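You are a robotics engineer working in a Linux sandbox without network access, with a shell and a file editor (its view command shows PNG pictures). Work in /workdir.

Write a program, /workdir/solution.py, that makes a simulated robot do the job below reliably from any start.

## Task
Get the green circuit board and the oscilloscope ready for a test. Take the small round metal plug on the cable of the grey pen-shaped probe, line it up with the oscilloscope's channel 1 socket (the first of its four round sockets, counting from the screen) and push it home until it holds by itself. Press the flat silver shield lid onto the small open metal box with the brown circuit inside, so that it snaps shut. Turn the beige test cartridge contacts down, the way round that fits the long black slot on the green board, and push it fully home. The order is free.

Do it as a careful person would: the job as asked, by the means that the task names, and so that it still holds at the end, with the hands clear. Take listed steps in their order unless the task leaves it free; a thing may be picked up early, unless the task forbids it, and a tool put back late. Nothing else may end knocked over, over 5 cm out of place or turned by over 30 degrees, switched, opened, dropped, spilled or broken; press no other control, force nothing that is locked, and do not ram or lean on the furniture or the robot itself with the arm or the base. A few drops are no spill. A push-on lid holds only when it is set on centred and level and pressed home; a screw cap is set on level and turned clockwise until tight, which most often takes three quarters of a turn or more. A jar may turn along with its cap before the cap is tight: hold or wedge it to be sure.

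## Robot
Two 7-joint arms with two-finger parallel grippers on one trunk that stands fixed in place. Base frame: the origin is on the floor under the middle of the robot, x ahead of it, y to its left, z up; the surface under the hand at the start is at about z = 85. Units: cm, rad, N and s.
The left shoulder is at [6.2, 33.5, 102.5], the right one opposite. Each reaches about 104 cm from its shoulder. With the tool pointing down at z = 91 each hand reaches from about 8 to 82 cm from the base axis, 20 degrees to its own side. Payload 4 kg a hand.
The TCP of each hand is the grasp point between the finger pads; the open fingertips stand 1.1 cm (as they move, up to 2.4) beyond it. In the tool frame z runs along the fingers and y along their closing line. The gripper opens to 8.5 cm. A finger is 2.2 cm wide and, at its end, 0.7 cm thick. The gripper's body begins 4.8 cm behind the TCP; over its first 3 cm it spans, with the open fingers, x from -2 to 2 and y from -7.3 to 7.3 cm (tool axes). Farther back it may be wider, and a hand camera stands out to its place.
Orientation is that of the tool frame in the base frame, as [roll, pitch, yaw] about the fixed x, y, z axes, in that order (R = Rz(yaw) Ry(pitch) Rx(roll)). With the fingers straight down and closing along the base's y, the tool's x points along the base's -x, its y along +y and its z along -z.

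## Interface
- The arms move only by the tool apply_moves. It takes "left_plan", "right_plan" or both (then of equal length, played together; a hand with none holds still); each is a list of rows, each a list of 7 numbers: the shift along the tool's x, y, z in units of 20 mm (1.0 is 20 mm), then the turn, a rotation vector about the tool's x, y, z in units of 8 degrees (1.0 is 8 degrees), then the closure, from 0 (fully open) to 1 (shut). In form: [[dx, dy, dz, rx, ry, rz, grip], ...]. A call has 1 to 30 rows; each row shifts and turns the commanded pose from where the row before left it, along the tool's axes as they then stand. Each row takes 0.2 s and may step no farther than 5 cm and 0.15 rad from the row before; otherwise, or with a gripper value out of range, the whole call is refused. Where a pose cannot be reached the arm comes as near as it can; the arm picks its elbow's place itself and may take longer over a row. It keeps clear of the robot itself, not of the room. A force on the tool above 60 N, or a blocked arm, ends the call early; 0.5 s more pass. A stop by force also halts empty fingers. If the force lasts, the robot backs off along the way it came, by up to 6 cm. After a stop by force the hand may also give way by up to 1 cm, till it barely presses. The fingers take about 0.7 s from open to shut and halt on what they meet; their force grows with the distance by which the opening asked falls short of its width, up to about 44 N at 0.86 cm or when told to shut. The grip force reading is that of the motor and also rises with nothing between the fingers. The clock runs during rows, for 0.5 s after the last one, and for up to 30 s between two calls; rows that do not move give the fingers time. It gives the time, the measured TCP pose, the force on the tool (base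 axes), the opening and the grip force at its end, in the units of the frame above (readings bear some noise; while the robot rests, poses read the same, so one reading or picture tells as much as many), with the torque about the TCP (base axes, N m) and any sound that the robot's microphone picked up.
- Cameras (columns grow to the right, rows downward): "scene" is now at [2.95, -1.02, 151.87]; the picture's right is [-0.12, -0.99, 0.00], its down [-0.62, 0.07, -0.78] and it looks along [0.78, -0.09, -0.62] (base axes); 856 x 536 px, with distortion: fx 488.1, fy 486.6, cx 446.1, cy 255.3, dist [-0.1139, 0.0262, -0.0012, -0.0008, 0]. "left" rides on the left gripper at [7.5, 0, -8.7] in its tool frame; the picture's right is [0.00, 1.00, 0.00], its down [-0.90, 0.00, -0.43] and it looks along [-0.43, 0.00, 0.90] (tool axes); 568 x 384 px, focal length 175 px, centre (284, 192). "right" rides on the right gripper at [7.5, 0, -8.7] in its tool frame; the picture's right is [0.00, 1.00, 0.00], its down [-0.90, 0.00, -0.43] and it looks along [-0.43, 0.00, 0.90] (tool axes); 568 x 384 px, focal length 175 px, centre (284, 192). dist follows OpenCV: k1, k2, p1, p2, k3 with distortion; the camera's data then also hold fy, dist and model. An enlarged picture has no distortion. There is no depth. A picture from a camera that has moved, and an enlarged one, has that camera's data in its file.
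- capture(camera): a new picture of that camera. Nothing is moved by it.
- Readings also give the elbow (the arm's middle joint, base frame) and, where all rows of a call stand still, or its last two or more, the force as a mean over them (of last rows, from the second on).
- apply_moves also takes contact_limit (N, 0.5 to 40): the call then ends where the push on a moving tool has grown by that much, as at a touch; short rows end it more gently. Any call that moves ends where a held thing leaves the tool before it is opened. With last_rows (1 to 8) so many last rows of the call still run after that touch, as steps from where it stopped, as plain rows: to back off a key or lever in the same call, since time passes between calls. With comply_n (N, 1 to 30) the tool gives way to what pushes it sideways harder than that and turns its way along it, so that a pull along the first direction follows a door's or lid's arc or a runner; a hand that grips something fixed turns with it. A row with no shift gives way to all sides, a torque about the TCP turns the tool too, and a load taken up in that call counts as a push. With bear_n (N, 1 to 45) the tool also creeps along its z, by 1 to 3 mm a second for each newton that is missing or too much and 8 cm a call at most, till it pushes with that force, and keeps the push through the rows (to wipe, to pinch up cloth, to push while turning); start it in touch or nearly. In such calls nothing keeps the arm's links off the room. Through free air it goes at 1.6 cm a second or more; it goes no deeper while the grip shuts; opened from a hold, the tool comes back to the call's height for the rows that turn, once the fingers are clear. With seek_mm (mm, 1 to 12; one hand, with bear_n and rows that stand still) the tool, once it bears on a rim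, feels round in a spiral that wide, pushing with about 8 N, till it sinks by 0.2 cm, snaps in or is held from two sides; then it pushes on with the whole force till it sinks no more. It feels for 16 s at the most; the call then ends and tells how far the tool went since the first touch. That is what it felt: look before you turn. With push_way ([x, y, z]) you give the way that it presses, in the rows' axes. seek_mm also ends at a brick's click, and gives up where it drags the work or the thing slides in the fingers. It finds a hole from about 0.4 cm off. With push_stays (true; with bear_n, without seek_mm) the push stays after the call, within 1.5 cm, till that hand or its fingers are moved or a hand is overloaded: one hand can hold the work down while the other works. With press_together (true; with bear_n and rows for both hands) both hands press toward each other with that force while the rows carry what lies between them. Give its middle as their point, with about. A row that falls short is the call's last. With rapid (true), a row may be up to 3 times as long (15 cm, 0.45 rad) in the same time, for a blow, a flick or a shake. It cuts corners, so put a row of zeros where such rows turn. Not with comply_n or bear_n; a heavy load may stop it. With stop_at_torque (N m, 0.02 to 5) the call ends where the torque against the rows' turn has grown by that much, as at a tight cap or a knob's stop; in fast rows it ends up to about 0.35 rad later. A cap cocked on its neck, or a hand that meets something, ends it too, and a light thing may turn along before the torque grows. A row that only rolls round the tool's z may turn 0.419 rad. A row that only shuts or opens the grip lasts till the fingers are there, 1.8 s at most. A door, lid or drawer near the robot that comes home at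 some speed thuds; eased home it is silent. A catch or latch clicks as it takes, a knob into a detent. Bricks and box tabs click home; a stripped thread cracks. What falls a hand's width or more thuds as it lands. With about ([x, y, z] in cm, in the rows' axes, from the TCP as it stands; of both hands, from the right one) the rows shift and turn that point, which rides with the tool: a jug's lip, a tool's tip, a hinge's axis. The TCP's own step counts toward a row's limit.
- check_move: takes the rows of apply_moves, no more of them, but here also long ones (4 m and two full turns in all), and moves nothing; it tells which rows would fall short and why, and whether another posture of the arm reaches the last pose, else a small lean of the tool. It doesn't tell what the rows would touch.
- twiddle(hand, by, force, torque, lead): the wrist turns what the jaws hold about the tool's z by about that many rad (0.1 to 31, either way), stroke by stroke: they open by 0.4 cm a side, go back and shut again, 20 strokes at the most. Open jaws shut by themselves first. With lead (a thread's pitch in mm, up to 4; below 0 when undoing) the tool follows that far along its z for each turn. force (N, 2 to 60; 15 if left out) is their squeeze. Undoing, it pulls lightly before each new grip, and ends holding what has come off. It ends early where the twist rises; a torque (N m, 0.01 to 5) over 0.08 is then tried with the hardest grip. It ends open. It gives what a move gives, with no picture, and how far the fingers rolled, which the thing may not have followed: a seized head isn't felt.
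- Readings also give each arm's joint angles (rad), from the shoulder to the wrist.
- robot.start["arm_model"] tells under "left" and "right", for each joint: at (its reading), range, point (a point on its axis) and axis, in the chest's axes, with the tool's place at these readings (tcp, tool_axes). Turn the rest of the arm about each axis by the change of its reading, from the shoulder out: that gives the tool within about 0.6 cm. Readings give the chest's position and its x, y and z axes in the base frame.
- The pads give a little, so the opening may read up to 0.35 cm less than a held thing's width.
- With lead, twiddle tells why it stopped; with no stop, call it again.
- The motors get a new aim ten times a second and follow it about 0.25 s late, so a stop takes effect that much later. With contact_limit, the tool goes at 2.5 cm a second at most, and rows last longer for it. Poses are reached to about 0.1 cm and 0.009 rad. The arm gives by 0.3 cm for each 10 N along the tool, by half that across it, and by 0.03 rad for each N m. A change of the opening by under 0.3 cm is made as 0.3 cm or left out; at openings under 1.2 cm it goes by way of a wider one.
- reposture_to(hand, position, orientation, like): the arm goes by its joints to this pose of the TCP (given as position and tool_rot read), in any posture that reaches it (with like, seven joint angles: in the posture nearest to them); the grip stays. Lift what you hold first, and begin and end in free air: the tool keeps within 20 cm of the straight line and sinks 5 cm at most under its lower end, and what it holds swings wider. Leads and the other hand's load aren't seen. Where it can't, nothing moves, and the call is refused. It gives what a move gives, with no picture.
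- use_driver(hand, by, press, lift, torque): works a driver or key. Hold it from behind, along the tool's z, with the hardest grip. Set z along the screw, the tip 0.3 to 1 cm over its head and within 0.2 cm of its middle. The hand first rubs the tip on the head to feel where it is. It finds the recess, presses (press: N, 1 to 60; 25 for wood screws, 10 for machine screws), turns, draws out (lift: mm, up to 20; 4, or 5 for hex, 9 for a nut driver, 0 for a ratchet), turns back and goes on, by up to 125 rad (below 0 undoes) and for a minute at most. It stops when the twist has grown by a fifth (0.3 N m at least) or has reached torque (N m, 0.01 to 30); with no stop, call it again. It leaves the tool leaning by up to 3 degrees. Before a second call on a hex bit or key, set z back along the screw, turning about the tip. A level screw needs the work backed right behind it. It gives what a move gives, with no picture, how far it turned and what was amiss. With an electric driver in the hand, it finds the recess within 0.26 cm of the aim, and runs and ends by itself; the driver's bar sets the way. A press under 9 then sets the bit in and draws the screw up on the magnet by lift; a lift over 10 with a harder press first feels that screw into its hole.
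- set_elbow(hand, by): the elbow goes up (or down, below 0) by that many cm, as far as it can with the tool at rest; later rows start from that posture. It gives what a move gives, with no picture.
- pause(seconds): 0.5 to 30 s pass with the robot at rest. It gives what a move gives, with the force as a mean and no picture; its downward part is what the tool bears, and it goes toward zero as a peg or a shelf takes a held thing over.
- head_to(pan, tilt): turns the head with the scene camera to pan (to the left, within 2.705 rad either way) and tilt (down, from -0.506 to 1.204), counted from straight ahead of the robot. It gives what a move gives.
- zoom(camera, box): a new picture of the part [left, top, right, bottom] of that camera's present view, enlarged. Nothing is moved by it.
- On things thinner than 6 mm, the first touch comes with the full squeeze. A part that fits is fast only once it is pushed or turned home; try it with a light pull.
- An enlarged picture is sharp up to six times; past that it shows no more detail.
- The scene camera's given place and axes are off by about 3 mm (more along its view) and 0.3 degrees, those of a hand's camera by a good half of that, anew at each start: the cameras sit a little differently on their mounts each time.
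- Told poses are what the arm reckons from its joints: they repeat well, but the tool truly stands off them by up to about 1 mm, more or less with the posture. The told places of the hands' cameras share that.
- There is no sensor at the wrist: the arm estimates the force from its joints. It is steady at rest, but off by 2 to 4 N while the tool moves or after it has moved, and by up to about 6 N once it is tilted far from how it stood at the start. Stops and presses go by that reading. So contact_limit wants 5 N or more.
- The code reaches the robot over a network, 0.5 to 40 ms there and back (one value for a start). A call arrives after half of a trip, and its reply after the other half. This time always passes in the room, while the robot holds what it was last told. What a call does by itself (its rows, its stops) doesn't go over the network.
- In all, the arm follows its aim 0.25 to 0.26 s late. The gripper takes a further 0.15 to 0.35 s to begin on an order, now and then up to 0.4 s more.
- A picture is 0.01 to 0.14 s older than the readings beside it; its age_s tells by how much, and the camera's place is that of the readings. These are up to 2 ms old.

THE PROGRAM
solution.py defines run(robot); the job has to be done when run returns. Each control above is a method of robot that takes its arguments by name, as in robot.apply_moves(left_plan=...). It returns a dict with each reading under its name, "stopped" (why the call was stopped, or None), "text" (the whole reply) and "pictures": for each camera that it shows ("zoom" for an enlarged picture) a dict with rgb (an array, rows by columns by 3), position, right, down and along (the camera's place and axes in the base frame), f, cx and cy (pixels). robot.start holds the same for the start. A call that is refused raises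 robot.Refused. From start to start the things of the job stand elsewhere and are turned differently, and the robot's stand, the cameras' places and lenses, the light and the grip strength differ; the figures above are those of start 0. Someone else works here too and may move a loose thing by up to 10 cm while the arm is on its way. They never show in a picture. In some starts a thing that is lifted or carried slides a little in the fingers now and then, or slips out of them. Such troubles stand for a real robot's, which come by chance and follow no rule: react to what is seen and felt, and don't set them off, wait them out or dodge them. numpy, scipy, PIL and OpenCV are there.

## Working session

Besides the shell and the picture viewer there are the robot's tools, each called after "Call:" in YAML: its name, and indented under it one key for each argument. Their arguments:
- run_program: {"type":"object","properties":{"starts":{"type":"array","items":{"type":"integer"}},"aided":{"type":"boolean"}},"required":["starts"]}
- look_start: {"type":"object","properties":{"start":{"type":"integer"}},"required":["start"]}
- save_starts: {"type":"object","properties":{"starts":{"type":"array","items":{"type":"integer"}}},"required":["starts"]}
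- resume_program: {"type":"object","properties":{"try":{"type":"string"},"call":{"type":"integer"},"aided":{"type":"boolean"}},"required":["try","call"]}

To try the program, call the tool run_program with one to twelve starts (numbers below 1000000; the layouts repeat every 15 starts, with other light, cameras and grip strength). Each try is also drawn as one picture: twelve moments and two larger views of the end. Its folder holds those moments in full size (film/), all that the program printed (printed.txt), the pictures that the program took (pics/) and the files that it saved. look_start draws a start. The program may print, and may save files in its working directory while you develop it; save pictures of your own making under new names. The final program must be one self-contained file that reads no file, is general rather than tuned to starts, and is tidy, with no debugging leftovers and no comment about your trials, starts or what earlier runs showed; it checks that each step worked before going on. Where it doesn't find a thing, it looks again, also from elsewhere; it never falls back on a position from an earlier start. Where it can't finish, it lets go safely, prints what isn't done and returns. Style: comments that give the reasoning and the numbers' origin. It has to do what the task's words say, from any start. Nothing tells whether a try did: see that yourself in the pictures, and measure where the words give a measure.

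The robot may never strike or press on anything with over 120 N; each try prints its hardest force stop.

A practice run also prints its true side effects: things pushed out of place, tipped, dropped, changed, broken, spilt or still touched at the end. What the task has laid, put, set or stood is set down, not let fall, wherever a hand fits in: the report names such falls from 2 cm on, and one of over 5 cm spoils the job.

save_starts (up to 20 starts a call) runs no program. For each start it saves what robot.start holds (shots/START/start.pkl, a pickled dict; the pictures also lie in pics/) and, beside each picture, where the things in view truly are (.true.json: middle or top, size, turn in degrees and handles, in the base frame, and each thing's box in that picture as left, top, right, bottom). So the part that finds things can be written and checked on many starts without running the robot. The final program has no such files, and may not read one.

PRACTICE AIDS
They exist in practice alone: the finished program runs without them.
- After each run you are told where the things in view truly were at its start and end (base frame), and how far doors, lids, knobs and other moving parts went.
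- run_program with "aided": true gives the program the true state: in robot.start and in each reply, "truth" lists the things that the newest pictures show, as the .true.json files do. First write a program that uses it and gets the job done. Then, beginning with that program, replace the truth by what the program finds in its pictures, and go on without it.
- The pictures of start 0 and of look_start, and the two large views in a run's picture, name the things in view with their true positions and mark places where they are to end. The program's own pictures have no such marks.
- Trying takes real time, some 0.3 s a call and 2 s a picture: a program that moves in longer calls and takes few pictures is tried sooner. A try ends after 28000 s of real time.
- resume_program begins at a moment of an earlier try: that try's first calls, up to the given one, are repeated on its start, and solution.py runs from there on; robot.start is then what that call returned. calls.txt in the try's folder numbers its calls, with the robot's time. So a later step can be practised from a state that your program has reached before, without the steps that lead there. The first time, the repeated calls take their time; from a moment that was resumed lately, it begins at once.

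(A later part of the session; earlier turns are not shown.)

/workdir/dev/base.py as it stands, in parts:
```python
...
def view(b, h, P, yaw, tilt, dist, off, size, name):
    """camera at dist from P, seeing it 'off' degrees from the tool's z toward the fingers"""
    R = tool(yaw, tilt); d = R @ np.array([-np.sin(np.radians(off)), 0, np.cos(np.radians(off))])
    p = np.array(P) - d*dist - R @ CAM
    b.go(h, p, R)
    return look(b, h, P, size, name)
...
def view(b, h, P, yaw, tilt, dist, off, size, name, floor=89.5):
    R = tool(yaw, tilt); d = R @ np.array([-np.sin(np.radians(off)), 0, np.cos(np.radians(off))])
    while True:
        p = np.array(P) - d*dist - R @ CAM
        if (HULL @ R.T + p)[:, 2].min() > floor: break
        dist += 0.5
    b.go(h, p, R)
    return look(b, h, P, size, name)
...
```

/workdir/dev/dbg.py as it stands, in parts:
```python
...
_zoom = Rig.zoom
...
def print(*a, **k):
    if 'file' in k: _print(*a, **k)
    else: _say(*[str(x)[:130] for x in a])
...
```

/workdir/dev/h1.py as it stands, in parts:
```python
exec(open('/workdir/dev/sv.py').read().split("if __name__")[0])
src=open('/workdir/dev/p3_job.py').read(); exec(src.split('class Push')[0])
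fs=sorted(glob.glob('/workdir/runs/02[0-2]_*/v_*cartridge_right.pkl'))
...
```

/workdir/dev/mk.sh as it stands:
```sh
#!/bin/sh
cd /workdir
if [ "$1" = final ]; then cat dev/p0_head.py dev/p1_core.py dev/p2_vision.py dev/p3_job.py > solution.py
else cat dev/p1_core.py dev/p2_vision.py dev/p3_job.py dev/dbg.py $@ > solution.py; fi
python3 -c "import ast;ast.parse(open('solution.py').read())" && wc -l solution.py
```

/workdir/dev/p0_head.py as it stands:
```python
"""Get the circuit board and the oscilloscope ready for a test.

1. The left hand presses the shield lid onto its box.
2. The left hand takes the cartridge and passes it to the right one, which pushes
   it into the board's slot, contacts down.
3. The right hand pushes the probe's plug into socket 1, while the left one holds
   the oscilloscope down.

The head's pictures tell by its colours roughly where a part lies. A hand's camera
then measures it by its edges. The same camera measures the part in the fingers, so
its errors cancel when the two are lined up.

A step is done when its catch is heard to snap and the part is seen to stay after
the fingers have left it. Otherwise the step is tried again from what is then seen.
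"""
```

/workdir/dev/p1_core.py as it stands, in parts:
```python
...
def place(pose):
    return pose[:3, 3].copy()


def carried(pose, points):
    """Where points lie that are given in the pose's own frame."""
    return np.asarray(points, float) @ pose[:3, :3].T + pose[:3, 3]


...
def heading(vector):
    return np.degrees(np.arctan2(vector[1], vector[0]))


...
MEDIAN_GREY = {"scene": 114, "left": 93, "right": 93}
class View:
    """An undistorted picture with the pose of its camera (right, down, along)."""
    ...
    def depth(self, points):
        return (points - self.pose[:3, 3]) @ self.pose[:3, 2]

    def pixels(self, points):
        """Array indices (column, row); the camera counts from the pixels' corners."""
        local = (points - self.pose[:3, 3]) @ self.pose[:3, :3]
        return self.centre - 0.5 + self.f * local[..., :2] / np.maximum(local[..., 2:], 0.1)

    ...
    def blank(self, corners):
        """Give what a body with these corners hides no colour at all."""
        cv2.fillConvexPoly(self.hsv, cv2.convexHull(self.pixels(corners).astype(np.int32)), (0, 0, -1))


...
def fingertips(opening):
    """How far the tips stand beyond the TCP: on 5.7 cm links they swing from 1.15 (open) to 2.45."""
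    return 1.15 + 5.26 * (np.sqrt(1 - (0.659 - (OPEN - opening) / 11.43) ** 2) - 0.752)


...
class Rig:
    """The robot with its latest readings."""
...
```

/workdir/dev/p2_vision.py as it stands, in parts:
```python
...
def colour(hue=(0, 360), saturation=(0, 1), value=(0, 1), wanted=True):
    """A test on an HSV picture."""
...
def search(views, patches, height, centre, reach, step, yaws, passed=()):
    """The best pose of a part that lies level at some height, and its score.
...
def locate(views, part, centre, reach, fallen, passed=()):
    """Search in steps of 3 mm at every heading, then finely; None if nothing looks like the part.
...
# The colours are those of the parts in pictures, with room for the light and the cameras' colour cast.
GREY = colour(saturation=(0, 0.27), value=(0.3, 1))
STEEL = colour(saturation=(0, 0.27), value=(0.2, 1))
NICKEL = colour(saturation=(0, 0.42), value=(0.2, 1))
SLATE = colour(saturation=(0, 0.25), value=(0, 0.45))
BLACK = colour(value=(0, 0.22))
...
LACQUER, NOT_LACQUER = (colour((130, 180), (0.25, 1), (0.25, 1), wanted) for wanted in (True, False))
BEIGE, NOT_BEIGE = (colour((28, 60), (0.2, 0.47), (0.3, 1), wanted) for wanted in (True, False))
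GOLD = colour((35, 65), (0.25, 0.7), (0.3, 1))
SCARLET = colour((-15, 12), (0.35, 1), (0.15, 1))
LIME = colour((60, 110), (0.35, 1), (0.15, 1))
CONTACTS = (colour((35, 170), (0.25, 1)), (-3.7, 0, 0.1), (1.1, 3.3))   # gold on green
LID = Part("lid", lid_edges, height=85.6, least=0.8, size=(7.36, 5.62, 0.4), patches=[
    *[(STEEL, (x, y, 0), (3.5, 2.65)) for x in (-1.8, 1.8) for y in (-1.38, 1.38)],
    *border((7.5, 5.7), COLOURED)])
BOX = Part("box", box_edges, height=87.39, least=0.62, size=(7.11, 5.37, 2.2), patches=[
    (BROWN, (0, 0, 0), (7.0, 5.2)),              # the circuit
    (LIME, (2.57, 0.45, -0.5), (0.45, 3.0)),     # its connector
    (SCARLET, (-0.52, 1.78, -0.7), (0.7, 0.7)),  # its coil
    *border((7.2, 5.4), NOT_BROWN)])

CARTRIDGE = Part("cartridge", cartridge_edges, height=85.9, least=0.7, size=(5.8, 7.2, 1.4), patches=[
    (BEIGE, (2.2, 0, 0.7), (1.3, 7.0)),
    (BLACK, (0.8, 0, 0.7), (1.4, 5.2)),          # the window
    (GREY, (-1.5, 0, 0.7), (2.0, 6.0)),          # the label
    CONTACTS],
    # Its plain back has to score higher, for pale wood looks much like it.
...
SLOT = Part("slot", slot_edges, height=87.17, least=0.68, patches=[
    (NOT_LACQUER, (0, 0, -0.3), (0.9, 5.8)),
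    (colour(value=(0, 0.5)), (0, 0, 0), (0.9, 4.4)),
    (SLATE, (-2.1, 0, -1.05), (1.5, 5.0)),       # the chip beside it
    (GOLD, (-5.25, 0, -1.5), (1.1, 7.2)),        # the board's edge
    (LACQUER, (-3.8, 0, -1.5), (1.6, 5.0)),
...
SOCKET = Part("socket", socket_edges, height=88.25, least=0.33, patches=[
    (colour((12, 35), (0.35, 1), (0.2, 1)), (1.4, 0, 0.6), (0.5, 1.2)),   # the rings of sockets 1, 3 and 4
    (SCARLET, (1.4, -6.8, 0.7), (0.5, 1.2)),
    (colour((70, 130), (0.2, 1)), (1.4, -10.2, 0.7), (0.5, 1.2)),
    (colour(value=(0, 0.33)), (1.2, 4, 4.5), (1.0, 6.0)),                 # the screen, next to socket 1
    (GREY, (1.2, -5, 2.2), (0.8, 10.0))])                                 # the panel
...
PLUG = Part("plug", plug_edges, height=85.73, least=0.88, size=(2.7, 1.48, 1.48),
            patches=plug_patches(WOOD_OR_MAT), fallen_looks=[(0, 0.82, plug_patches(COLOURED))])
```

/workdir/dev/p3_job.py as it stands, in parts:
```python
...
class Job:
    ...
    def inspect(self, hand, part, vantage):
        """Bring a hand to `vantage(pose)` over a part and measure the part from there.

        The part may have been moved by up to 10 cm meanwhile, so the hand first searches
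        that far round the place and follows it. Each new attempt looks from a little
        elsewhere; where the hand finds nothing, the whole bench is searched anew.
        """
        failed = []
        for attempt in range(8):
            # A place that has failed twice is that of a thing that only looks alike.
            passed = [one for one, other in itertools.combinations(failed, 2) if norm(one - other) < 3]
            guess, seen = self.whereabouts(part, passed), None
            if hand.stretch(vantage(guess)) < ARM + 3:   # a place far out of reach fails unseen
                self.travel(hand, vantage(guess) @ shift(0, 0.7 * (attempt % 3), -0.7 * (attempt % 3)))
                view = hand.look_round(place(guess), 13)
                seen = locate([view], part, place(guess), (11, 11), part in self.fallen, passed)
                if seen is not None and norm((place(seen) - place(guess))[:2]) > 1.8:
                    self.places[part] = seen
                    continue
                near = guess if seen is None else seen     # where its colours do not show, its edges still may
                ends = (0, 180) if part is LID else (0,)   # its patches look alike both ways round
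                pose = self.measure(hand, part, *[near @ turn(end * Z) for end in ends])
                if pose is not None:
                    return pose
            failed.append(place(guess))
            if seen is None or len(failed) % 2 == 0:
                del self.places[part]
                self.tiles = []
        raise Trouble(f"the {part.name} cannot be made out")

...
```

View /workdir/view/m.png

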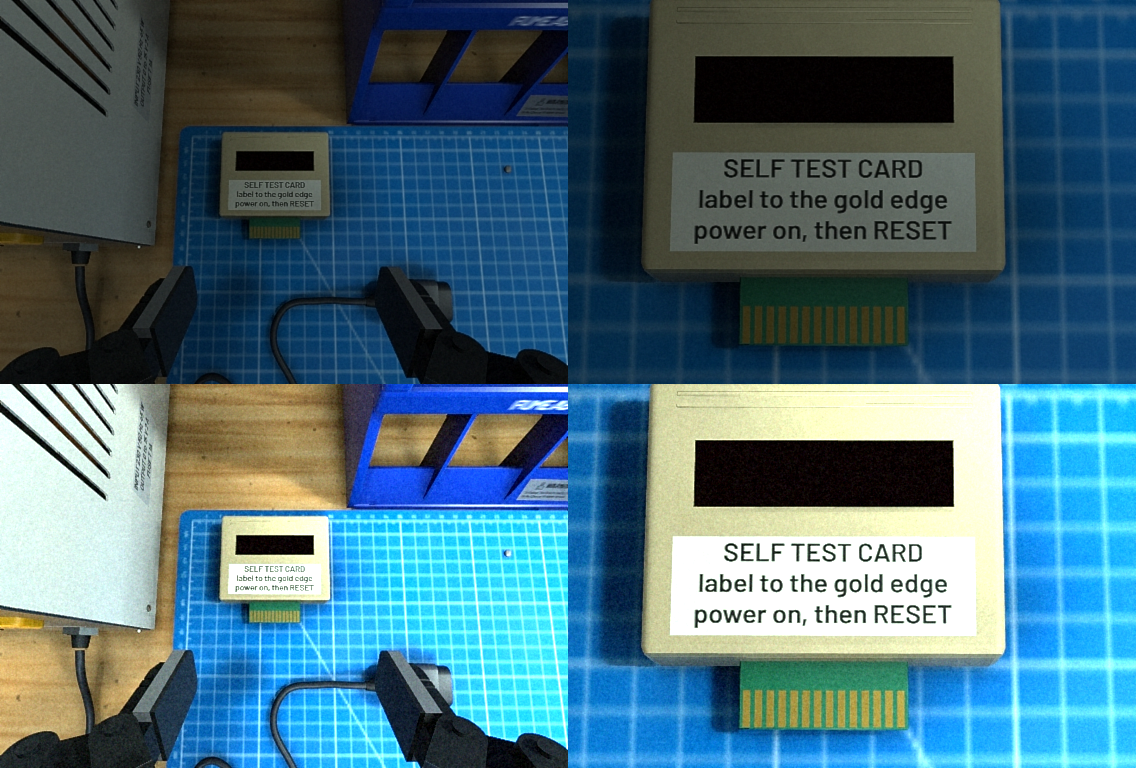

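```bash
cd /workdir && cat > dev/q8.py <<'E'
# gathers, for every start run so far, the head's tiles and the hand's first wide picture of each part, with the part's pose in them
import sys
exec(open('/workdir/dev/p1_core.py').read()); exec(open('/workdir/dev/p2_vision.py').read())
import json,glob,os,pickle
cv2.setNumThreads(1)
PARTS=(LID,BOX,CARTRIDGE,SLOT,SOCKET,PLUG)
def expo(r,c): return float(np.median(cv2.imread(f'{r}/pics/000_{c}.png').mean(2)))/MEDIAN_GREY[c]
def load(f,e,cast=(1,1,1)):
    d=json.load(open(f)); d['rgb']=np.clip(cv2.imread(f[:-4]+'png')[...,::-1]*np.array(cast,float),0,255); return View(d,e*float(np.mean(cast)))
if __name__=='__main__':
    k=int(sys.argv[1]); runs={}
    for r in sorted(glob.glob('/workdir/runs/0[2-4]*_start*')):
        n=int(r.split('/')[-1][:3]); s=int(r.split('start')[1])
        if n in(21,22,26,33,37,38,44) and s not in(1001,1002,1003,1007,1008): runs[s]=r
    out=[]; ref={}
    for s,r in sorted(runs.items()):
        if s%15%2!=k: continue
        fs=sorted(glob.glob(r+'/pics/*_zoom.json')); ds=[json.load(open(f)) for f in fs]
        heads=[f for f,d in zip(fs,ds) if d['position'][2]>140][:6]
        if len(heads)<6: continue
        T=[load(f,expo(r,'scene')) for f in heads]
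        for part in PARTS:
            if (s%15,part) not in ref: ref[s%15,part]=locate(T,part,(60,0),(36,75),False)
            g=ref[s%15,part]
            if g is None: del ref[s%15,part]; continue
            yaws=heading(g[:,0])+np.arange(-4,5,2)
            p,sc=search(T,part.patches,part.height,place(g),(2,2),.1,yaws); out.append((s,part.name,'scene',r,heads,p,sc))
            c='left' if part in(LID,BOX,CARTRIDGE) else 'right'
            for f,d in zip(fs,ds):
                if d['position'][2]<118 and d['f']<400:
                    v=load(f,expo(r,c)); px=v.pixels(place(p))
                    if norm(px-(284,192))<45 and v.depth(place(p))<26:
                        q,sc=search([v],part.patches,part.height,place(p),(2.2,2.2),.1,yaws); out.append((s,part.name,c,r,[f],q,sc)); break
    pickle.dump(out,open(f'/workdir/dev/views{k}.pkl','wb'))
E
time (python3 dev/q8.py 0 & python3 dev/q8.py 1; wait); cat > dev/q9.py <<'E'
exec(open('/workdir/dev/q8.py').read().split("if __name__")[0])
import collections
np.set_printoptions(precision=2,suppress=True,linewidth=190)
A=sum((pickle.load(open(f'/workdir/dev/views{k}.pkl','rb')) for k in(0,1)),[]); P={p.name:p for p in PARTS}
D=collections.defaultdict(list); S=collections.defaultdict(list)
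for s,name,c,r,fs,p,sc in A:
    part=P[name]; kind='head' if c=='scene' else 'hand'; S[name,kind].append((sc,s))
    if sc<.45: continue
    ds=[json.load(open(f)) for f in fs]
    def inset(d):
        v=View(dict(d,rgb=np.zeros((4,4,3)))); q=v.pixels(place(p)); return min(*q,*(np.array((856,536) if c=='scene' else (568,384))-q))
    v=load(fs[int(np.argmax([inset(d) for d in ds]))],expo(r,c))
    for i,(t,at,size) in enumerate(part.patches):
        pts=carried(p,np.array(at)+np.array([[x*size[0],y*size[1],0] for x in np.linspace(-.35,.35,9) for y in np.linspace(-.35,.35,9)])); px=v.pixels(pts).round().astype(int).clip(0,np.array(v.hsv.shape[1::-1])-1)
        h=v.hsv[px[:,1],px[:,0]].copy(); h[:,0]=(h[:,0]+40)%360-40
        D[name,i].append([*np.median(h,0),t(v.hsv)[px[:,1],px[:,0]].mean()])
for k in S: x=sorted(S[k]); print(k,len(x),'median %.2f'%x[len(x)//2][0],'lowest',[(round(float(a),2),b) for a,b in x[:4]])
for (name,i),x in D.items():
    x=np.array(x); q=np.percentile(x,[0,2,50,98,100],axis=0).T
    print(name,i,'H',q[0].round().astype(int),'S',q[1],'V',q[2],'pass',q[3][:3])
E
python3 dev/q9.py
```

```text
('lid', 'head') 70 median 0.99 lowest [(0.91, 54), (0.91, 129), (0.92, 1089), (0.92, 114)]
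('lid', 'hand') 70 median 1.00 lowest [(0.97, 135), (0.97, 110), (0.98, 129), (0.98, 57)]
('box', 'head') 70 median 0.84 lowest [(0.8, 81), (0.81, 127), (0.81, 50), (0.82, 139)]
('cartridge', 'head') 70 median 0.91 lowest [(0.61, 85), (0.68, 131), (0.84, 121), (0.86, 30)]
('cartridge', 'hand') 70 median 0.94 lowest [(0.53, 1099), (0.83, 58), (0.87, 51), (0.88, 131)]
('slot', 'head') 70 median 0.87 lowest [(0.8, 131), (0.82, 30), (0.85, 105), (0.85, 80)]
('slot', 'hand') 59 median 0.88 lowest [(0.86, 131), (0.86, 122), (0.86, 77), (0.87, 121)]
('socket', 'head') 70 median 0.83 lowest [(0.77, 116), (0.78, 119), (0.78, 133), (0.78, 131)]
('socket', 'hand') 70 median 0.70 lowest [(0.49, 137), (0.49, 1050), (0.56, 83), (0.56, 50)]
('plug', 'head') 70 median 0.99 lowest [(0.97, 111), (0.97, 30), (0.98, 80), (0.98, 126)]
('plug', 'hand') 70 median 0.98 lowest [(0.96, 80), (0.96, 122), (0.97, 77), (0.97, 135)]
('box', 'hand') 2 median 0.88 lowest [(0.14, 56), (0.88, 85)]
lid 0 H [ 15  19  96 240 283] S [0.01 0.01 0.04 0.13 0.16] V [0.42 0.43 0.5  0.73 0.81] pass [1. 1. 1.]
lid 1 H [ -3  19  84 231 306] S [0.   0.   0.04 0.13 0.16] V [0.44 0.45 0.55 0.9  1.  ] pass [0.96 0.98 1.  ]
lid 2 H [-21  24  71 215 242] S [0.01 0.01 0.05 0.14 0.16] V [0.42 0.44 0.48 0.61 0.67] pass [0.98 0.98 0.99]
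lid 3 H [-25  21  81 217 237] S [0.   0.01 0.04 0.14 0.16] V [0.4  0.43 0.5  0.75 0.81] pass [0.77 0.82 1.  ]
lid 4 H [197 203 206 208 208] S [0.69 0.73 0.8  0.84 0.9 ] V [0.39 0.42 0.55 0.63 0.66] pass [1. 1. 1.]
lid 5 H [198 205 206 208 210] S [0.68 0.73 0.77 0.83 0.85] V [0.48 0.52 0.61 0.67 0.69] pass [1. 1. 1.]
lid 6 H [ 54  74 207 209 210] S [0.43 0.46 0.69 0.76 0.83] V [0.18 0.19 0.49 0.6  0.64] pass [0.67 0.69 1.  ]
lid 7 H [190 203 206 209 209] S [0.51 0.59 0.74 0.83 0.9 ] V [0.38 0.41 0.57 0.69 0.72] pass [0.89 1.   1.  ]
box 0 H [25 26 29 31 32] S [0.59 0.61 0.76 0.85 0.85] V [0.29 0.29 0.36 0.46 0.47] pass [0.33 0.34 0.46]
box 1 H [68 70 76 83 84] S [0.66 0.68 0.94 0.98 0.98] V [0.24 0.24 0.34 0.66 0.71] pass [0.95 0.96 1.  ]
box 2 H [-4 -3 -1  0  2] S [0.66 0.69 0.81 0.86 0.87] V [0.4  0.45 0.5  0.59 0.6 ] pass [0.86 0.92 0.99]
box 3 H [ 24  43 206 211 212] S [0.03 0.06 0.51 0.76 0.76] V [0.22 0.27 0.43 0.64 0.66] pass [1. 1. 1.]
box 4 H [ 32  33 206 210 210] S [0.34 0.4  0.61 0.78 0.82] V [0.37 0.38 0.47 0.63 0.67] pass [1. 1. 1.]
box 5 H [203 204 206 211 211] S [0.3  0.35 0.68 0.82 0.87] V [0.32 0.33 0.46 0.63 0.63] pass [1. 1. 1.]
box 6 H [193 204 208 211 212] S [0.08 0.39 0.58 0.78 0.78] V [0.27 0.27 0.42 0.59 0.61] pass [0.93 0.95 1.  ]
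cartridge 0 H [33 36 42 55 63] S [0.16 0.24 0.32 0.4  0.5 ] V [0.46 0.49 0.62 0.71 0.72] pass [0.11 0.76 1.  ]
cartridge 1 H [-4 -1  3 15 39] S [0.42 0.79 0.89 0.93 0.95] V [0.02 0.03 0.04 0.06 0.23] pass [0.49 0.86 1.  ]
cartridge 2 H [ 28  35  46 100 127] S [0.01 0.05 0.12 0.21 0.24] V [0.45 0.5  0.63 0.74 0.75] pass [0.86 0.95 1.  ]
cartridge 3 H [ 46  49  68 100 125] S [0.37 0.38 0.43 0.51 0.54] V [0.25 0.27 0.34 0.37 0.37] pass [0.89 0.98 1.  ]
slot 0 H [ 25  30  45 159 166] S [0.05 0.07 0.18 0.28 0.33] V [0.08 0.09 0.17 0.27 0.28] pass [0.89 0.95 1.  ]
slot 1 H [ 24  29  36 112 163] S [0.05 0.08 0.2  0.3  0.32] V [0.09 0.13 0.17 0.26 0.27] pass [1. 1. 1.]
slot 2 H [ 18  21  49 206 248] S [0.01 0.02 0.06 0.14 0.17] V [0.2  0.22 0.27 0.3  0.32] pass [0.84 0.86 0.93]
slot 3 H [37 41 46 54 60] S [0.36 0.39 0.47 0.53 0.55] V [0.4  0.44 0.59 0.69 0.7 ] pass [0.8  0.84 0.98]
slot 4 H [147 150 159 166 169] S [0.29 0.34 0.42 0.48 0.49] V [0.37 0.4  0.54 0.6  0.61] pass [0.68 0.73 0.88]
slot 5 H [145 149 158 166 169] S [0.3  0.31 0.39 0.49 0.51] V [0.37 0.51 0.57 0.73 0.75] pass [0.62 0.65 0.77]
socket 0 H [17 17 22 25 28] S [0.31 0.33 0.52 0.62 0.65] V [0.25 0.32 0.41 0.47 0.5 ] pass [0.26 0.45 0.82]
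socket 1 H [-6 -4  1  7  9] S [0.24 0.28 0.45 0.57 0.59] V [0.24 0.27 0.33 0.39 0.4 ] pass [0.14 0.32 0.74]
socket 2 H [ 70  76  90 107 111] S [0.18 0.22 0.33 0.43 0.45] V [0.27 0.27 0.32 0.39 0.41] pass [0.46 0.52 0.81]
socket 3 H [146 160 203 209 210] S [0.18 0.3  0.73 0.86 0.88] V [0.07 0.08 0.15 0.2  0.22] pass [1. 1. 1.]
socket 4 H [ 11  24 198 231 251] S [0.   0.01 0.05 0.14 0.18] V [0.4  0.46 0.62 0.67 0.69] pass [0.95 0.96 1.  ]
plug 0 H [ 11  23 187 221 242] S [0.01 0.01 0.05 0.14 0.16] V [0.23 0.24 0.26 0.32 0.34] pass [1. 1. 1.]
plug 1 H [ 25  29  39  82 109] S [0.03 0.05 0.13 0.23 0.24] V [0.28 0.31 0.41 0.51 0.51] pass [0.89 0.95 1.  ]
plug 2 H [ 18  22  33 198 215] S [0.02 0.03 0.11 0.29 0.39] V [0.1  0.11 0.16 0.19 0.2 ] pass [0.98 0.98 1.  ]
plug 3 H [29 31 34 38 56] S [0.39 0.45 0.52 0.57 0.59] V [0.55 0.58 0.67 0.78 0.81] pass [1. 1. 1.]
plug 4 H [28 30 33 37 38] S [0.43 0.44 0.51 0.56 0.57] V [0.43 0.44 0.53 0.7  0.72] pass [1. 1. 1.]
plug 5 H [28 30 33 38 53] S [0.39 0.46 0.52 0.58 0.63] V [0.27 0.3  0.61 0.68 0.7 ] pass [1. 1. 1.]
plug 6 H [28 30 33 37 50] S [0.4  0.45 0.52 0.58 0.59] V [0.48 0.5  0.6  0.69 0.78] pass [1. 1. 1.]
plug 7 H [28 30 33 37 49] S [0.38 0.42 0.53 0.58 0.6 ] V [0.39 0.41 0.6  0.68 0.73] pass [1. 1. 1.]
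real	3m18.260s
user	6m5.598s
sys	0m1.569s
```

```bash
cd /workdir && python3 - <<'E'
def rep(f,a,b):
    s=open(f).read(); assert s.count(a)==1,(f,a,s.count(a)); open(f,'w').write(s.replace(a,b))
rep('dev/p3_job.py','''                near = guess if seen is None else seen     # where its colours do not show, its edges still may
''','''                near = seen
                if seen is None:   # a colour cast may have spoiled one patch; the others still lead to its edges
                    near, _ = search([view], part.patches, part.height, place(guess), (2, 2), 0.1,
                                     [heading(guess[:, 0])])
''')
E
cp dev/p2_vision.py dev/p2_before.py
cat > dev/q10.py <<'E'
exec(open('/workdir/dev/q8.py').read().split("if __name__")[0].replace('p2_vision.py',__import__('sys').argv[1]))
import collections
A=sum((pickle.load(open(f'/workdir/dev/views{k}.pkl','rb')) for k in(0,1)),[]); P={p.name:p for p in PARTS}
a=.07; CASTS=[(1,1,1),(1+a,1,1-a),(1-a,1,1+a),(1-a/2,1+a/2,1-a/2),(1+a/2,1-a/2,1+a/2),(1-a,1,1)]
D=collections.defaultdict(list)
for s,name,c,r,fs,p,sc in A:
    if sc<.45 or (s%2 and s not in(1099,131,85)): continue
    part=P[name]; ds=[json.load(open(f)) for f in fs]
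    def inset(d):
        v=View(dict(d,rgb=np.zeros((4,4,3)))); q=v.pixels(place(p)); return min(*q,*(np.array((856,536) if c=='scene' else (568,384))-q))
    fs=[f for f,d in zip(fs,ds) if inset(d)>-20]; e=expo(r,c)
    D[name,'head' if c=='scene' else 'hand'].append([search([load(f,e,k) for f in fs],part.patches,part.height,place(p),(.3,.3),.1,[heading(p[:,0])])[1] for k in CASTS])
for k,x in D.items():
    x=np.array(x); print(k,len(x),'least',P[k[0]].least,'min',x.min(0).round(2),'misses',(x<P[k[0]].least).sum(0))
E
python3 - <<'E'
def rep(f,a,b):
    s=open(f).read(); assert s.count(a)==1,(f,a,s.count(a)); open(f,'w').write(s.replace(a,b))
v='/workdir/dev/p2_vision.py'
rep(v,'''GREY = colour(saturation=(0, 0.27), value=(0.3, 1))''','''GREY = colour(saturation=(0, 0.32), value=(0.3, 1))''')
rep(v,'''SLATE = colour(saturation=(0, 0.25), value=(0, 0.45))''','''SLATE = colour(saturation=(0, 0.28), value=(0, 0.45))''')
rep(v,'''(colour((28, 60), (0.2, 0.47), (0.3, 1), wanted) for wanted in (True, False))''','''(colour((28, 70), (0.17, 0.47), (0.3, 1), wanted) for wanted in (True, False))''')
rep(v,'''GOLD = colour((35, 65), (0.25, 0.7), (0.3, 1))''','''GOLD = colour((30, 80), (0.22, 0.7), (0.3, 1))''')
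rep(v,'''LIME = colour((60, 110)''','''LIME = colour((55, 110)''')
rep(v,'''    (BEIGE, (2.2, 0, 0.7), (1.3, 7.0)),
''','''    (colour((20, 110), (0.08, 0.6), (0.25, 1)), (2.2, 0, 0.7), (1.3, 7.0)),   # so pale a hue varies widely
''')
E
(python3 dev/q10.py p2_before.py > /tmp/a.txt & python3 dev/q10.py p2_vision.py > /tmp/b.txt; wait); echo before; cat /tmp/a.txt; echo after; cat /tmp/b.txt
```

```text
before
('lid', 'head') 39 least 0.8 min [0.91 0.91 0.91 0.92 0.91 0.92] misses [0 0 0 0 0 0]
('lid', 'hand') 39 least 0.8 min [0.97 0.95 0.69 0.97 0.97 0.98] misses [0 0 1 0 0 0]
('box', 'head') 39 least 0.62 min [0.81 0.83 0.8  0.81 0.81 0.8 ] misses [0 0 0 0 0 0]
('cartridge', 'head') 39 least 0.7 min [0.68 0.21 0.62 0.62 0.28 0.63] misses [1 6 1 4 4 3]
('cartridge', 'hand') 39 least 0.7 min [0.53 0.29 0.28 0.31 0.61 0.3 ] misses [1 7 8 6 1 6]
('slot', 'head') 39 least 0.68 min [0.8  0.54 0.38 0.39 0.47 0.4 ] misses [0 1 1 1 2 1]
('slot', 'hand') 34 least 0.68 min [0.86 0.56 0.77 0.84 0.72 0.82] misses [0 1 0 0 0 0]
('socket', 'head') 39 least 0.33 min [0.77 0.66 0.65 0.79 0.66 0.69] misses [0 0 0 0 0 0]
('socket', 'hand') 39 least 0.33 min [0.49 0.55 0.25 0.48 0.4  0.4 ] misses [0 0 2 0 0 0]
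('plug', 'head') 39 least 0.88 min [0.97 0.93 0.88 0.97 0.97 0.97] misses [0 0 0 0 0 0]
('plug', 'hand') 39 least 0.88 min [0.96 0.94 0.74 0.96 0.96 0.96] misses [0 0 2 0 0 0]
('box', 'hand') 1 least 0.62 min [0.88 0.89 0.88 0.88 0.89 0.88] misses [0 0 0 0 0 0]
after
('lid', 'head') 39 least 0.8 min [0.91 0.91 0.91 0.92 0.91 0.92] misses [0 0 0 0 0 0]
('lid', 'hand') 39 least 0.8 min [0.97 0.95 0.69 0.97 0.97 0.98] misses [0 0 1 0 0 0]
('box', 'head') 39 least 0.62 min [0.81 0.83 0.8  0.81 0.82 0.8 ] misses [0 0 0 0 0 0]
('cartridge', 'head') 39 least 0.7 min [0.86 0.68 0.75 0.87 0.84 0.87] misses [0 1 0 0 0 0]
('cartridge', 'hand') 39 least 0.7 min [0.84 0.85 0.83 0.85 0.83 0.84] misses [0 0 0 0 0 0]
('slot', 'head') 39 least 0.68 min [0.81 0.73 0.79 0.83 0.71 0.83] misses [0 0 0 0 0 0]
('slot', 'hand') 34 least 0.68 min [0.87 0.68 0.81 0.88 0.82 0.88] misses [0 0 0 0 0 0]
('socket', 'head') 39 least 0.33 min [0.77 0.66 0.65 0.79 0.66 0.69] misses [0 0 0 0 0 0]
('socket', 'hand') 39 least 0.33 min [0.49 0.55 0.26 0.48 0.4  0.41] misses [0 0 1 0 0 0]
('plug', 'head') 39 least 0.88 min [0.98 0.95 0.9  0.98 0.97 0.97] misses [0 0 0 0 0 0]
('plug', 'hand') 39 least 0.88 min [0.96 0.94 0.89 0.97 0.96 0.97] misses [0 0 0 0 0 0]
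('box', 'hand') 1 least 0.62 min [0.89 0.89 0.88 0.88 0.89 0.88] misses [0 0 0 0 0 0]
```

```bash
cd /workdir; cat > dev/q11.py <<'E'
exec(open('/workdir/dev/q8.py').read().split("if __name__")[0].replace('p2_vision.py',__import__('sys').argv[1]))
import collections
A=sum((pickle.load(open(f'/workdir/dev/views{k}.pkl','rb')) for k in(0,1)),[]); P={p.name:p for p in PARTS}
D=collections.defaultdict(list)
pick=(1099,131,85,121,30,58,51,124,139,1089,1050,112,132,133,136,137,138,140)
for s,name,c,r,fs,p,sc in A:
    if s not in pick or name in('lid','box') or sc<.45: continue
    part=P[name]; V=[load(f,expo(r,c)) for f in fs]; region=((60,0),(36,75)) if c=='scene' else (place(p),(11,11))
    looks=[(name,part.patches)]+([('face down',part.fallen_looks[0][2])] if part is CARTRIDGE else [])
    for tag,patches in looks:
        q,x=search(V,patches,part.height,*region,.3,range(0,360,10),[place(p)])
        q,x=search(V,patches,part.height,place(q),(.8,.8),.1,heading(q[:,0])+np.arange(-10,11,2))
        if norm(place(q)-place(p))>2.8: D[tag,'head' if c=='scene' else 'hand'].append((round(float(x),2),s,place(q)[:2].round().astype(int).tolist()))
for k,x in D.items(): x=sorted(x)[::-1]; print(k,len(x),'median',x[len(x)//2][0],x[:3])
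E
(python3 dev/q11.py p2_before.py > /tmp/a.txt & python3 dev/q11.py p2_vision.py > /tmp/b.txt; wait); echo before; cat /tmp/a.txt; echo after; cat /tmp/b.txt; grep -n -B3 -A22 "did not snap" runs/044_start1001/log.txt | cut -c1-170 | head -5; awk '/lined up plug/{f=1} f' runs/044_start1001/log.txt | cut -c1-150 | head -40
```

```text
before
('cartridge', 'head') 16 median 0.49 [(0.59, 139, [50, -11]), (0.56, 58, [95, -36]), (0.55, 131, [52, -20])]
('socket', 'head') 18 median 0.34 [(0.4, 1099, [62, -73]), (0.4, 138, [62, -72]), (0.4, 136, [64, -74])]
('socket', 'hand') 11 median 0.14 [(0.15, 51, [93, 6]), (0.14, 1089, [93, 6]), (0.14, 140, [93, 1])]
('plug', 'head') 18 median 0.86 [(0.91, 131, [67, -56]), (0.88, 132, [73, 13]), (0.87, 137, [76, 9])]
('plug', 'hand') 18 median 0.84 [(0.91, 1050, [64, -50]), (0.9, 136, [66, -50]), (0.9, 51, [65, -50])]
('face down', 'head') 12 median 0.72 [(0.76, 124, [56, -10]), (0.74, 139, [55, -10]), (0.74, 131, [87, -54])]
('cartridge', 'hand') 1 median 0.5 [(0.5, 1099, [82, 60])]
('face down', 'hand') 1 median 0.61 [(0.61, 1099, [94, 47])]
after
('cartridge', 'head') 18 median 0.64 [(0.73, 1050, [74, -72]), (0.69, 124, [74, -72]), (0.67, 131, [52, -20])]
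('socket', 'head') 18 median 0.36 [(0.4, 1099, [62, -73]), (0.4, 138, [62, -72]), (0.4, 136, [64, -74])]
('socket', 'hand') 11 median 0.14 [(0.15, 51, [93, 6]), (0.14, 1089, [93, 6]), (0.14, 140, [93, 1])]
('plug', 'head') 18 median 0.86 [(0.91, 131, [67, -56]), (0.88, 132, [73, 13]), (0.87, 1050, [64, 13])]
('plug', 'hand') 18 median 0.84 [(0.91, 1050, [64, -50]), (0.9, 136, [66, -50]), (0.9, 51, [65, -50])]
('face down', 'head') 12 median 0.72 [(0.77, 112, [92, -20]), (0.76, 124, [56, -10]), (0.74, 139, [55, -10])]
('face down', 'hand') 2 median 0.54 [(0.67, 1099, [91, 49]), (0.54, 1089, [96, 59])]
78-228.2    push d -0.68 [-0.69  0.01 -0.28 -0.04 -2.9  -0.09] F [1.3 0.8 0.1] left F [-1.6  5.7 28.6]
79-229.2    push d -1.08 [-1.08 -0.03 -0.31 -0.05 -2.95 -0.2 ] F [1.7 0.8 0.4] left F [-1.7  5.6 28.6]
80-230.1    push d -1.65 [-1.66  0.04 -0.33 -0.04 -2.9  -0.09] F [1.1 0.9 0.1] left F [-1.7  5.9 28.8]
81:234.6 #167 Trouble: the plug did not snap home.
82-237.8 locate socket v36 [89.9  10.91 88.25  0.    1.  ] [0.75]
224.7 lined up plug call 158 [-0.37  0.03 -0.03 -0.05 -0.35  0.04] twist -29 strain 0.87 lean 56 q7 115
226.0    push d -0.38 [-0.38  0.08 -0.03 -0.25  0.11 -0.25] F [-12.   -3.2   1.5] left F [-0.7  5.9 28.3]
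226.0 SLID right plug v35 [-0.24 -0.02  0.43] [-0.15  2.6   0.11] match 0.88 4 open 1.48
227.3    push d -0.16 [-0.17  0.03 -0.3  -0.04 -2.84 -0.15] F [-0.1  0.5 -1. ] left F [-1.5  5.6 28.7]
228.2    push d -0.68 [-0.69  0.01 -0.28 -0.04 -2.9  -0.09] F [1.3 0.8 0.1] left F [-1.6  5.7 28.6]
229.2    push d -1.08 [-1.08 -0.03 -0.31 -0.05 -2.95 -0.2 ] F [1.7 0.8 0.4] left F [-1.7  5.6 28.6]
230.1    push d -1.65 [-1.66  0.04 -0.33 -0.04 -2.9  -0.09] F [1.1 0.9 0.1] left F [-1.7  5.9 28.8]
234.6 #167 Trouble: the plug did not snap home.
237.8 locate socket v36 [89.9  10.91 88.25  0.    1.  ] [0.75]
237.8 measure socket v37 [89.97 10.82 88.19 -0.22  0.  ] match [0.99]
245.0   call 175 STOP stopped in row 10 (left hand): the force on the tool changed by as much as was asked; the  []
248.6 measure socket v38 [89.9  10.83 88.2  -0.24  0.  ] match [0.99]
249.8 SLID right plug v39 [-0.14  0.02  0.25] [ 0.18  1.98 -0.15] match 0.91 4 open 1.48
253.7 lined up plug call 183 [-0.29  0.01 -0.03  0.13 -0.12  0.13] twist -29 strain 0.93 lean 51 q7 122
254.8    push d 0.05 [ 0.05 -0.    0.05  0.06 -0.12 -0.02] F [-2.3 -2.2  0. ] left F [-0.8  4.6 28.9]
255.9    push d 0.25 [ 0.25  0.01  0.04 -0.13  0.17 -0.13] F [-6.6 -4.3  1. ] left F [-0.2  4.7 28.9]
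257.1    push d 0.36 [ 0.36  0.02  0.03 -0.13  0.28 -0.25] F [-9.3 -4.5  1.5] left F [ 0.   4.7 28.6]
258.0    push d 0.42 [ 0.42  0.01  0.06 -0.13  0.4  -0.25] F [-11.9  -4.7   1.6] left F [ 0.2  4.9 28.8]
258.0 grip right plug v40 [-0. -0.  0.] [ 0.    0.34 -0.  ] match 1.00 4 open 1.48
259.1    push d 0.41 [ 0.41  0.01  0.08 -0.13  0.05 -0.25] F [-12.   -4.7   1.6] left F [ 0.2  4.6 28.7]
260.2    push d 0.62 [ 0.62  0.02  0.06 -0.24  0.28 -0.38] F [-16.1  -6.3   3.5] left F [ 2.   4.7 28.5]
261.3   call 191   ['heard: snap']
261.3    push d 1.15 [ 1.15  0.05  0.04 -0.21  0.17 -0.22] F [-13.7  -4.6   3. ] left F [ 2.8  4.9 29.1]
262.4    push d 1.15 [ 1.15  0.05  0.05  0.06 -0.35  0.1 ] F [-0.6  0.7  1.3] left F [ 1.7  5.  29.4]
265.2 DONE plug call 195 by sight moved [-0.03 -0.01  0.04 -0.55 -4.95 -0.4 ] match 1.00 at [88.05 10.87 88.27]
276.4 #202 All three steps are done.
276.4 most turned shoulder left 3 [ 22. -17.  50.  96.  14.  84.  -2.]
276.4 most turned shoulder right 141 [  85.   32.   68.  132. -174.   16.  138.]
```

```bash
cd /workdir && sed -i 's/cartridge_edges, height=85.9, least=0.7,/cartridge_edges, height=85.9, least=0.77,/' dev/p2_vision.py && grep -n "least=0.77" dev/p2_vision.py && cat > dev/q12.py <<'E'
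import sys,pickle,glob,re,json
new=sys.argv[1]=='new'
exec(open('/workdir/dev/p1_core.py').read()); exec(open('/workdir/dev/'+('p2_vision.py' if new else 'p2_vision_v10.py')).read())
cv2.setNumThreads(1); out={}
for r in sorted(glob.glob('/workdir/runs/03[56]_start*')):
    log=open(r+'/log.txt').read()
    if 'STAGED' not in log: continue
    n=0
    for name,v,found in re.findall(r'locate (cartridge|plug) v(\d+) (None|\[)',log.split('STAGED')[1]):
        n+=1
        if n>4: break
        d=pickle.load(open(f'{r}/v_{int(v):02d}_wide_{name}.pkl','rb'))
        e=float(np.median(cv2.imread(f"{r}/pics/000_{d['hand']}.png").mean(2)))/93 if new else 1.0
        out[r[-12:],v,name]=locate([View(d,e,d['pose'])],CARTRIDGE if name=='cartridge' else PLUG,d['centre'],(11,11),True)
pickle.dump(out,open(f'/tmp/q12_{sys.argv[1]}.pkl','wb'))
E
(python3 dev/q12.py new & python3 dev/q12.py old; wait); python3 - <<'E'
import pickle,numpy as np
A,B=[pickle.load(open(f'/tmp/q12_{k}.pkl','rb')) for k in('old','new')]; same=0
f=lambda p: None if p is None else np.r_[p[:3,3],np.degrees(np.arctan2(p[1,0],p[0,0])),p[2,2]].round(1).tolist()
for k in A:
    a,b=A[k],B[k]
    if (a is None and b is None) or (a is not None and b is not None and np.abs(a-b)[:3,:3].max()<.12 and np.abs(a-b)[:2,3].max()<.5): same+=1
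    else: print(k,f(a),f(b))
print(same,'of',len(A),'the same')
E
```

```text
351:CARTRIDGE = Part("cartridge", cartridge_edges, height=85.9, least=0.77, size=(5.8, 7.2, 1.4), patches=[
('/035_start59', '9', 'cartridge') None [54.5, -1.0, 85.9, 180.0, -1.0]
('/035_start85', '8', 'plug') [55.9, -42.4, 85.7, 18.0, 1.0] [49.9, -37.4, 87.9, -34.0, 1.0]
('/035_start85', '13', 'plug') [55.8, -42.4, 85.7, 20.0, 1.0] [45.8, -53.1, 85.7, 62.0, 1.0]
('/035_start85', '14', 'plug') [45.6, -40.0, 85.7, -20.0, 1.0] [49.9, -51.8, 85.7, 62.0, 1.0]
('/036_start56', '8', 'plug') [46.6, -11.6, 86.8, -2.0, 1.0] [47.1, -20.5, 86.8, 16.0, 1.0]
('/036_start70', '8', 'plug') [56.7, -44.1, 85.7, 56.0, 1.0] [50.4, -37.6, 87.9, -32.0, 1.0]
30 of 36 the same
```

```bash
cd /workdir && cat > dev/q13.py <<'E'
import sys,pickle,glob,re,json
exec(open('/workdir/dev/p1_core.py').read()); exec(open('/workdir/dev/p2_vision.py').read())
A,B=[pickle.load(open(f'/tmp/q12_{k}.pkl','rb')) for k in('old','new')]; ims=[]
for k in [('/035_start59','9','cartridge'),('/035_start85','8','plug'),('/035_start85','13','plug'),('/035_start85','14','plug'),('/036_start56','8','plug'),('/036_start70','8','plug')]:
    r='/workdir/runs'+k[0]; d=pickle.load(open(f'{r}/v_{int(k[1]):02d}_wide_{k[2]}.pkl','rb'))
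    e=float(np.median(cv2.imread(f"{r}/pics/000_{d['hand']}.png").mean(2)))/93; v=View(d,e,d['pose']); im=d['rgb'].copy()
    for p,c in((A[k],(255,0,0)),(B[k],(0,255,0))):
        if p is not None:
            a,b=v.pixels(carried(p,[(-2,0,0),(3,0,0)])).astype(int).tolist(); cv2.arrowedLine(im,a,b,c,1,cv2.LINE_AA)
    cv2.putText(im,f'{k[0]} {k[1]} e={e:.2f}',(4,14),0,.5,(255,255,0),1); ims.append(im)
    print(k,[l.strip()[:90] for l in open(r+'/log.txt') if f'v{k[1]} ' in l or f'v{int(k[1])+1} ' in l])
cv2.imwrite('/workdir/view/m.png',np.vstack([np.hstack(ims[:3]),np.hstack(ims[3:])])[...,::-1])
E
python3 dev/q13.py
```

```text
('/035_start59', '9', 'cartridge') ['110.0 locate cartridge v9 None [0.41 0.39 0.4  0.77 0.75 0.72]', '110.0 measure cartridge v10 None match [0.43 0.42 0.41 0.41]']
('/035_start85', '8', 'plug') ['66.5 locate plug v8 [ 55.86 -42.38  85.73  18.     1.  ] [0.92 0.89 0.86 0.93 0.9  0.87]', '66.5 measure plug v9 [ 55.87 -42.38  85.82  16.24   0.  ] match [0.73 0.67 0.67 0.64]']
('/035_start85', '13', 'plug') ['87.4 locate plug v13 [ 55.76 -42.42  85.73  20.     1.  ] [0.95 0.92 0.89 0.95 0.93 0.9 ]', '90.1 locate plug v14 [ 55.76 -42.42  85.73  18.     1.  ] [0.92 0.9  0.88 0.93 0.9  0.88]']
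('/035_start85', '14', 'plug') ['90.1 locate plug v14 [ 55.76 -42.42  85.73  18.     1.  ] [0.92 0.9  0.88 0.93 0.9  0.88]', '90.1 measure plug v15 [ 55.85 -42.34  85.73  16.34   0.  ] match [0.76 0.67 0.64 0.61]']
('/036_start56', '8', 'plug') ['77.0 locate plug v8 [ 56.88 -15.02  85.73  42.     1.  ] [0.92 0.88 0.82 0.92 0.89 0.84]', '77.0 measure plug v9 [ 56.93 -15.17  86.39  38.39  11.64] match [0.73 0.73 0.73 0.73]']
('/036_start70', '8', 'plug') ['74.5 locate plug v8 [ 56.68 -44.1   85.73  56.     1.  ] [0.98 0.96 0.92 0.98 0.96 0.92]', '74.5 measure plug v9 [ 56.75 -44.08  85.83  57.16  10.3 ] match [1.   1.   0.85 0.64]']
```

View /workdir/view/m.png

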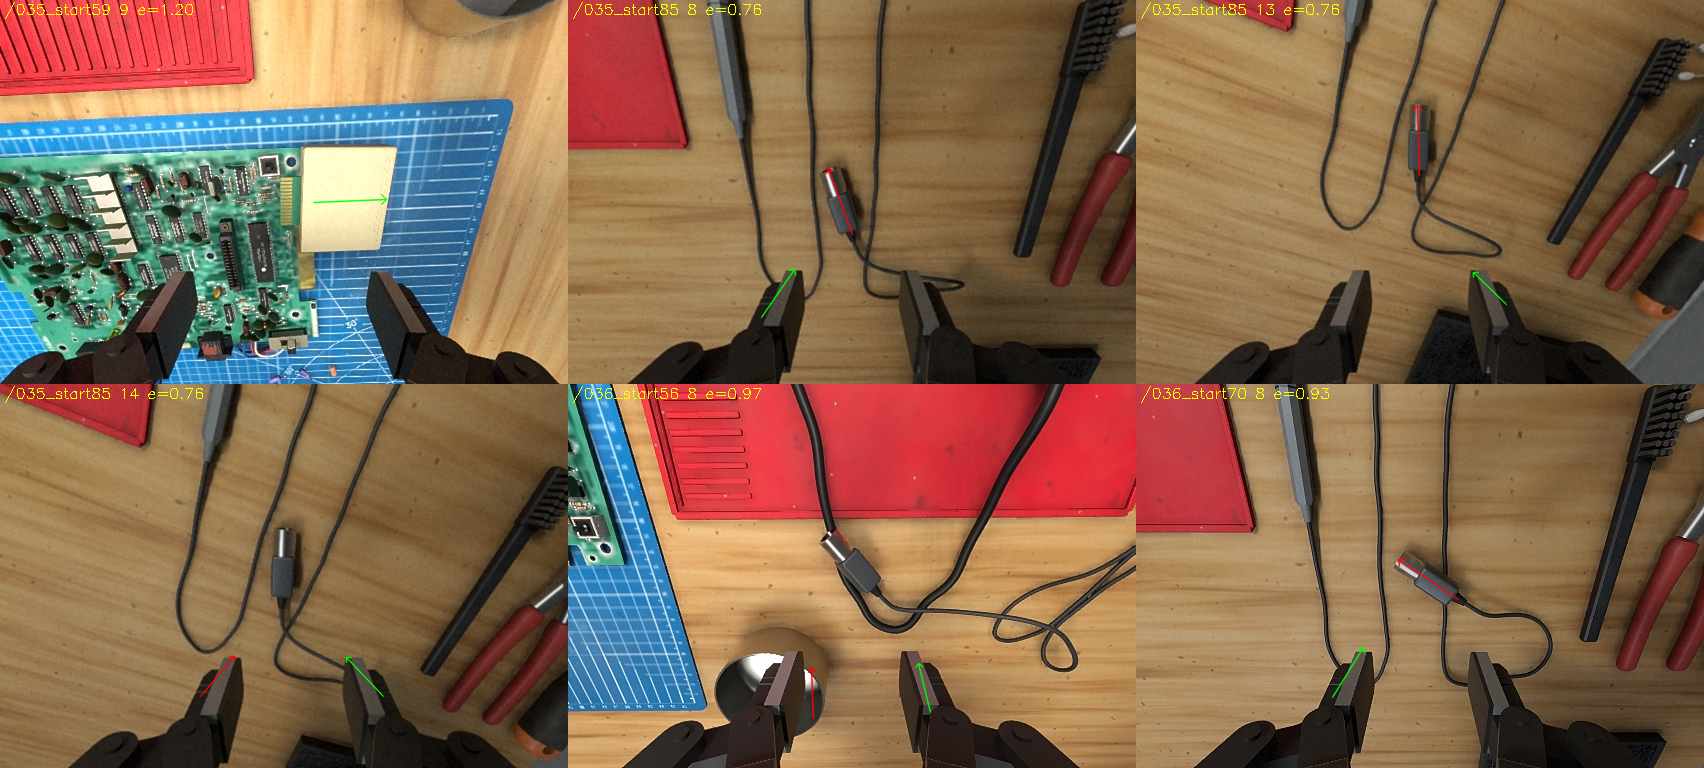

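```bash
cd /workdir && python3 - <<'E'
s=open('dev/q12.py').read()
s=s.replace("        out[r[-12:],v,name]=locate([View(d,e,d['pose'])],","""        view=View(d,e,d['pose']); opening=4.4 if name=='plug' else 7.85
        ends = ((1.2, opening / 2, opening / 2 + 0.9, fingertips(opening)), (2, opening / 2, 7.3, -4.8))
        for side in (1, -1): view.blank(carried(d['tcp'], [(x, side * y, z) for half, inner, outer, z in ends for x in (-half, half) for y in (inner, outer)]))
        out[r[-12:],v,name]=locate([view],""")
open('dev/q12.py','w').write(s)
E
(python3 dev/q12.py new & python3 dev/q12.py old; wait); python3 - <<'E'
import pickle,numpy as np
A,B=[pickle.load(open(f'/tmp/q12_{k}.pkl','rb')) for k in('old','new')]; same=0
f=lambda p: None if p is None else np.r_[p[:3,3],np.degrees(np.arctan2(p[1,0],p[0,0])),p[2,2]].round(1).tolist()
for k in A:
    a,b=A[k],B[k]
    if (a is None and b is None) or (a is not None and b is not None and np.abs(a-b)[:3,:3].max()<.12 and np.abs(a-b)[:2,3].max()<.5): same+=1
    else: print(k,f(a),f(b))
print(same,'of',len(A),'the same')
E
cat > dev/inj7.py <<'E'

# ---- dev: artificial colour casts
import os
_N = int(os.getcwd().split('start')[-1]) if 'start' in os.getcwd() else -1
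_W, _C, _GR, _M = (1.08, 1, .92), (.92, 1, 1.08), (.95, 1.05, .95), (1.05, .95, 1.05)
_G = {1010: (_W, _C, _GR), 1011: (_C, _GR, _M), 1012: (_GR, _M, _W), 1014: (_M, _W, _C)}.get(_N)
if _G:
    _G = dict(zip(('scene', 'left', 'right'), _G))
    def _gain(p, c): p['rgb'] = np.clip(p['rgb'] * np.array(_G[c]), 0, 255).round().astype(np.uint8)
    _ask = Rig.ask
    def ask(self, control, **a):
        r = _ask(self, control, **a)
        if control == 'zoom': _gain(r['pictures']['zoom'], a['camera'])
        return r
    Rig.ask = ask
E
python3 - <<'E'
# starts whose cameras have the strongest casts, judged by the grey fingers / walls in the start pictures
import cv2,glob,numpy as np
R={c:[] for c in('scene','left','right')}
for r in sorted(glob.glob('/workdir/shots/1???')):
    for c in R:
        im=cv2.imread(f'{r}/pics/000_{c}.png')[...,::-1].astype(np.float32); h=cv2.cvtColor(cv2.GaussianBlur(im,(0,0),1.5)/255,cv2.COLOR_RGB2HSV)
        m=(h[...,0]>20)&(h[...,0]<48)&(h[...,1]>.3)&(h[...,1]<.7)&(h[...,2]>.25); w=np.median(im[m],0); R[c].append((int(r[-4:]),np.log(w[0]/w[2]),np.log(w[1]**2/w[0]/w[2])))
for c,x in R.items():
    x=np.array(x); x[:,1:]-=np.median(x[:,1:],0)
    print(c,*[f'{n}: '+str([(int(a[0]),round(float(a[k]),2)) for a in x[(s*x[:,k]).argsort()[-2:]]]) for n,k,s in(('warm',1,1),('cold',1,-1),('green',2,1),('magenta',2,-1))])
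E
sh dev/mk.sh dev/inj7.py
```

```text
('/035_start59', '9', 'cartridge') None [54.5, -1.0, 85.9, 180.0, -1.0]
35 of 36 the same
scene warm: [(1096, 0.1), (1092, 0.2)] cold: [(1079, -0.14), (1040, -0.16)] green: [(1073, 0.06), (1098, 0.06)] magenta: [(1004, -0.11), (1092, -0.11)]
left warm: [(1074, 0.13), (1098, 0.22)] cold: [(1099, -0.16), (1040, -0.16)] green: [(1083, 0.05), (1028, 0.06)] magenta: [(1054, -0.11), (1098, -0.19)]
right warm: [(1066, 0.13), (1056, 0.13)] cold: [(1040, -0.13), (1050, -0.15)] green: [(1071, 0.06), (1045, 0.08)] magenta: [(1054, -0.05), (1060, -0.06)]
1552 solution.py
```

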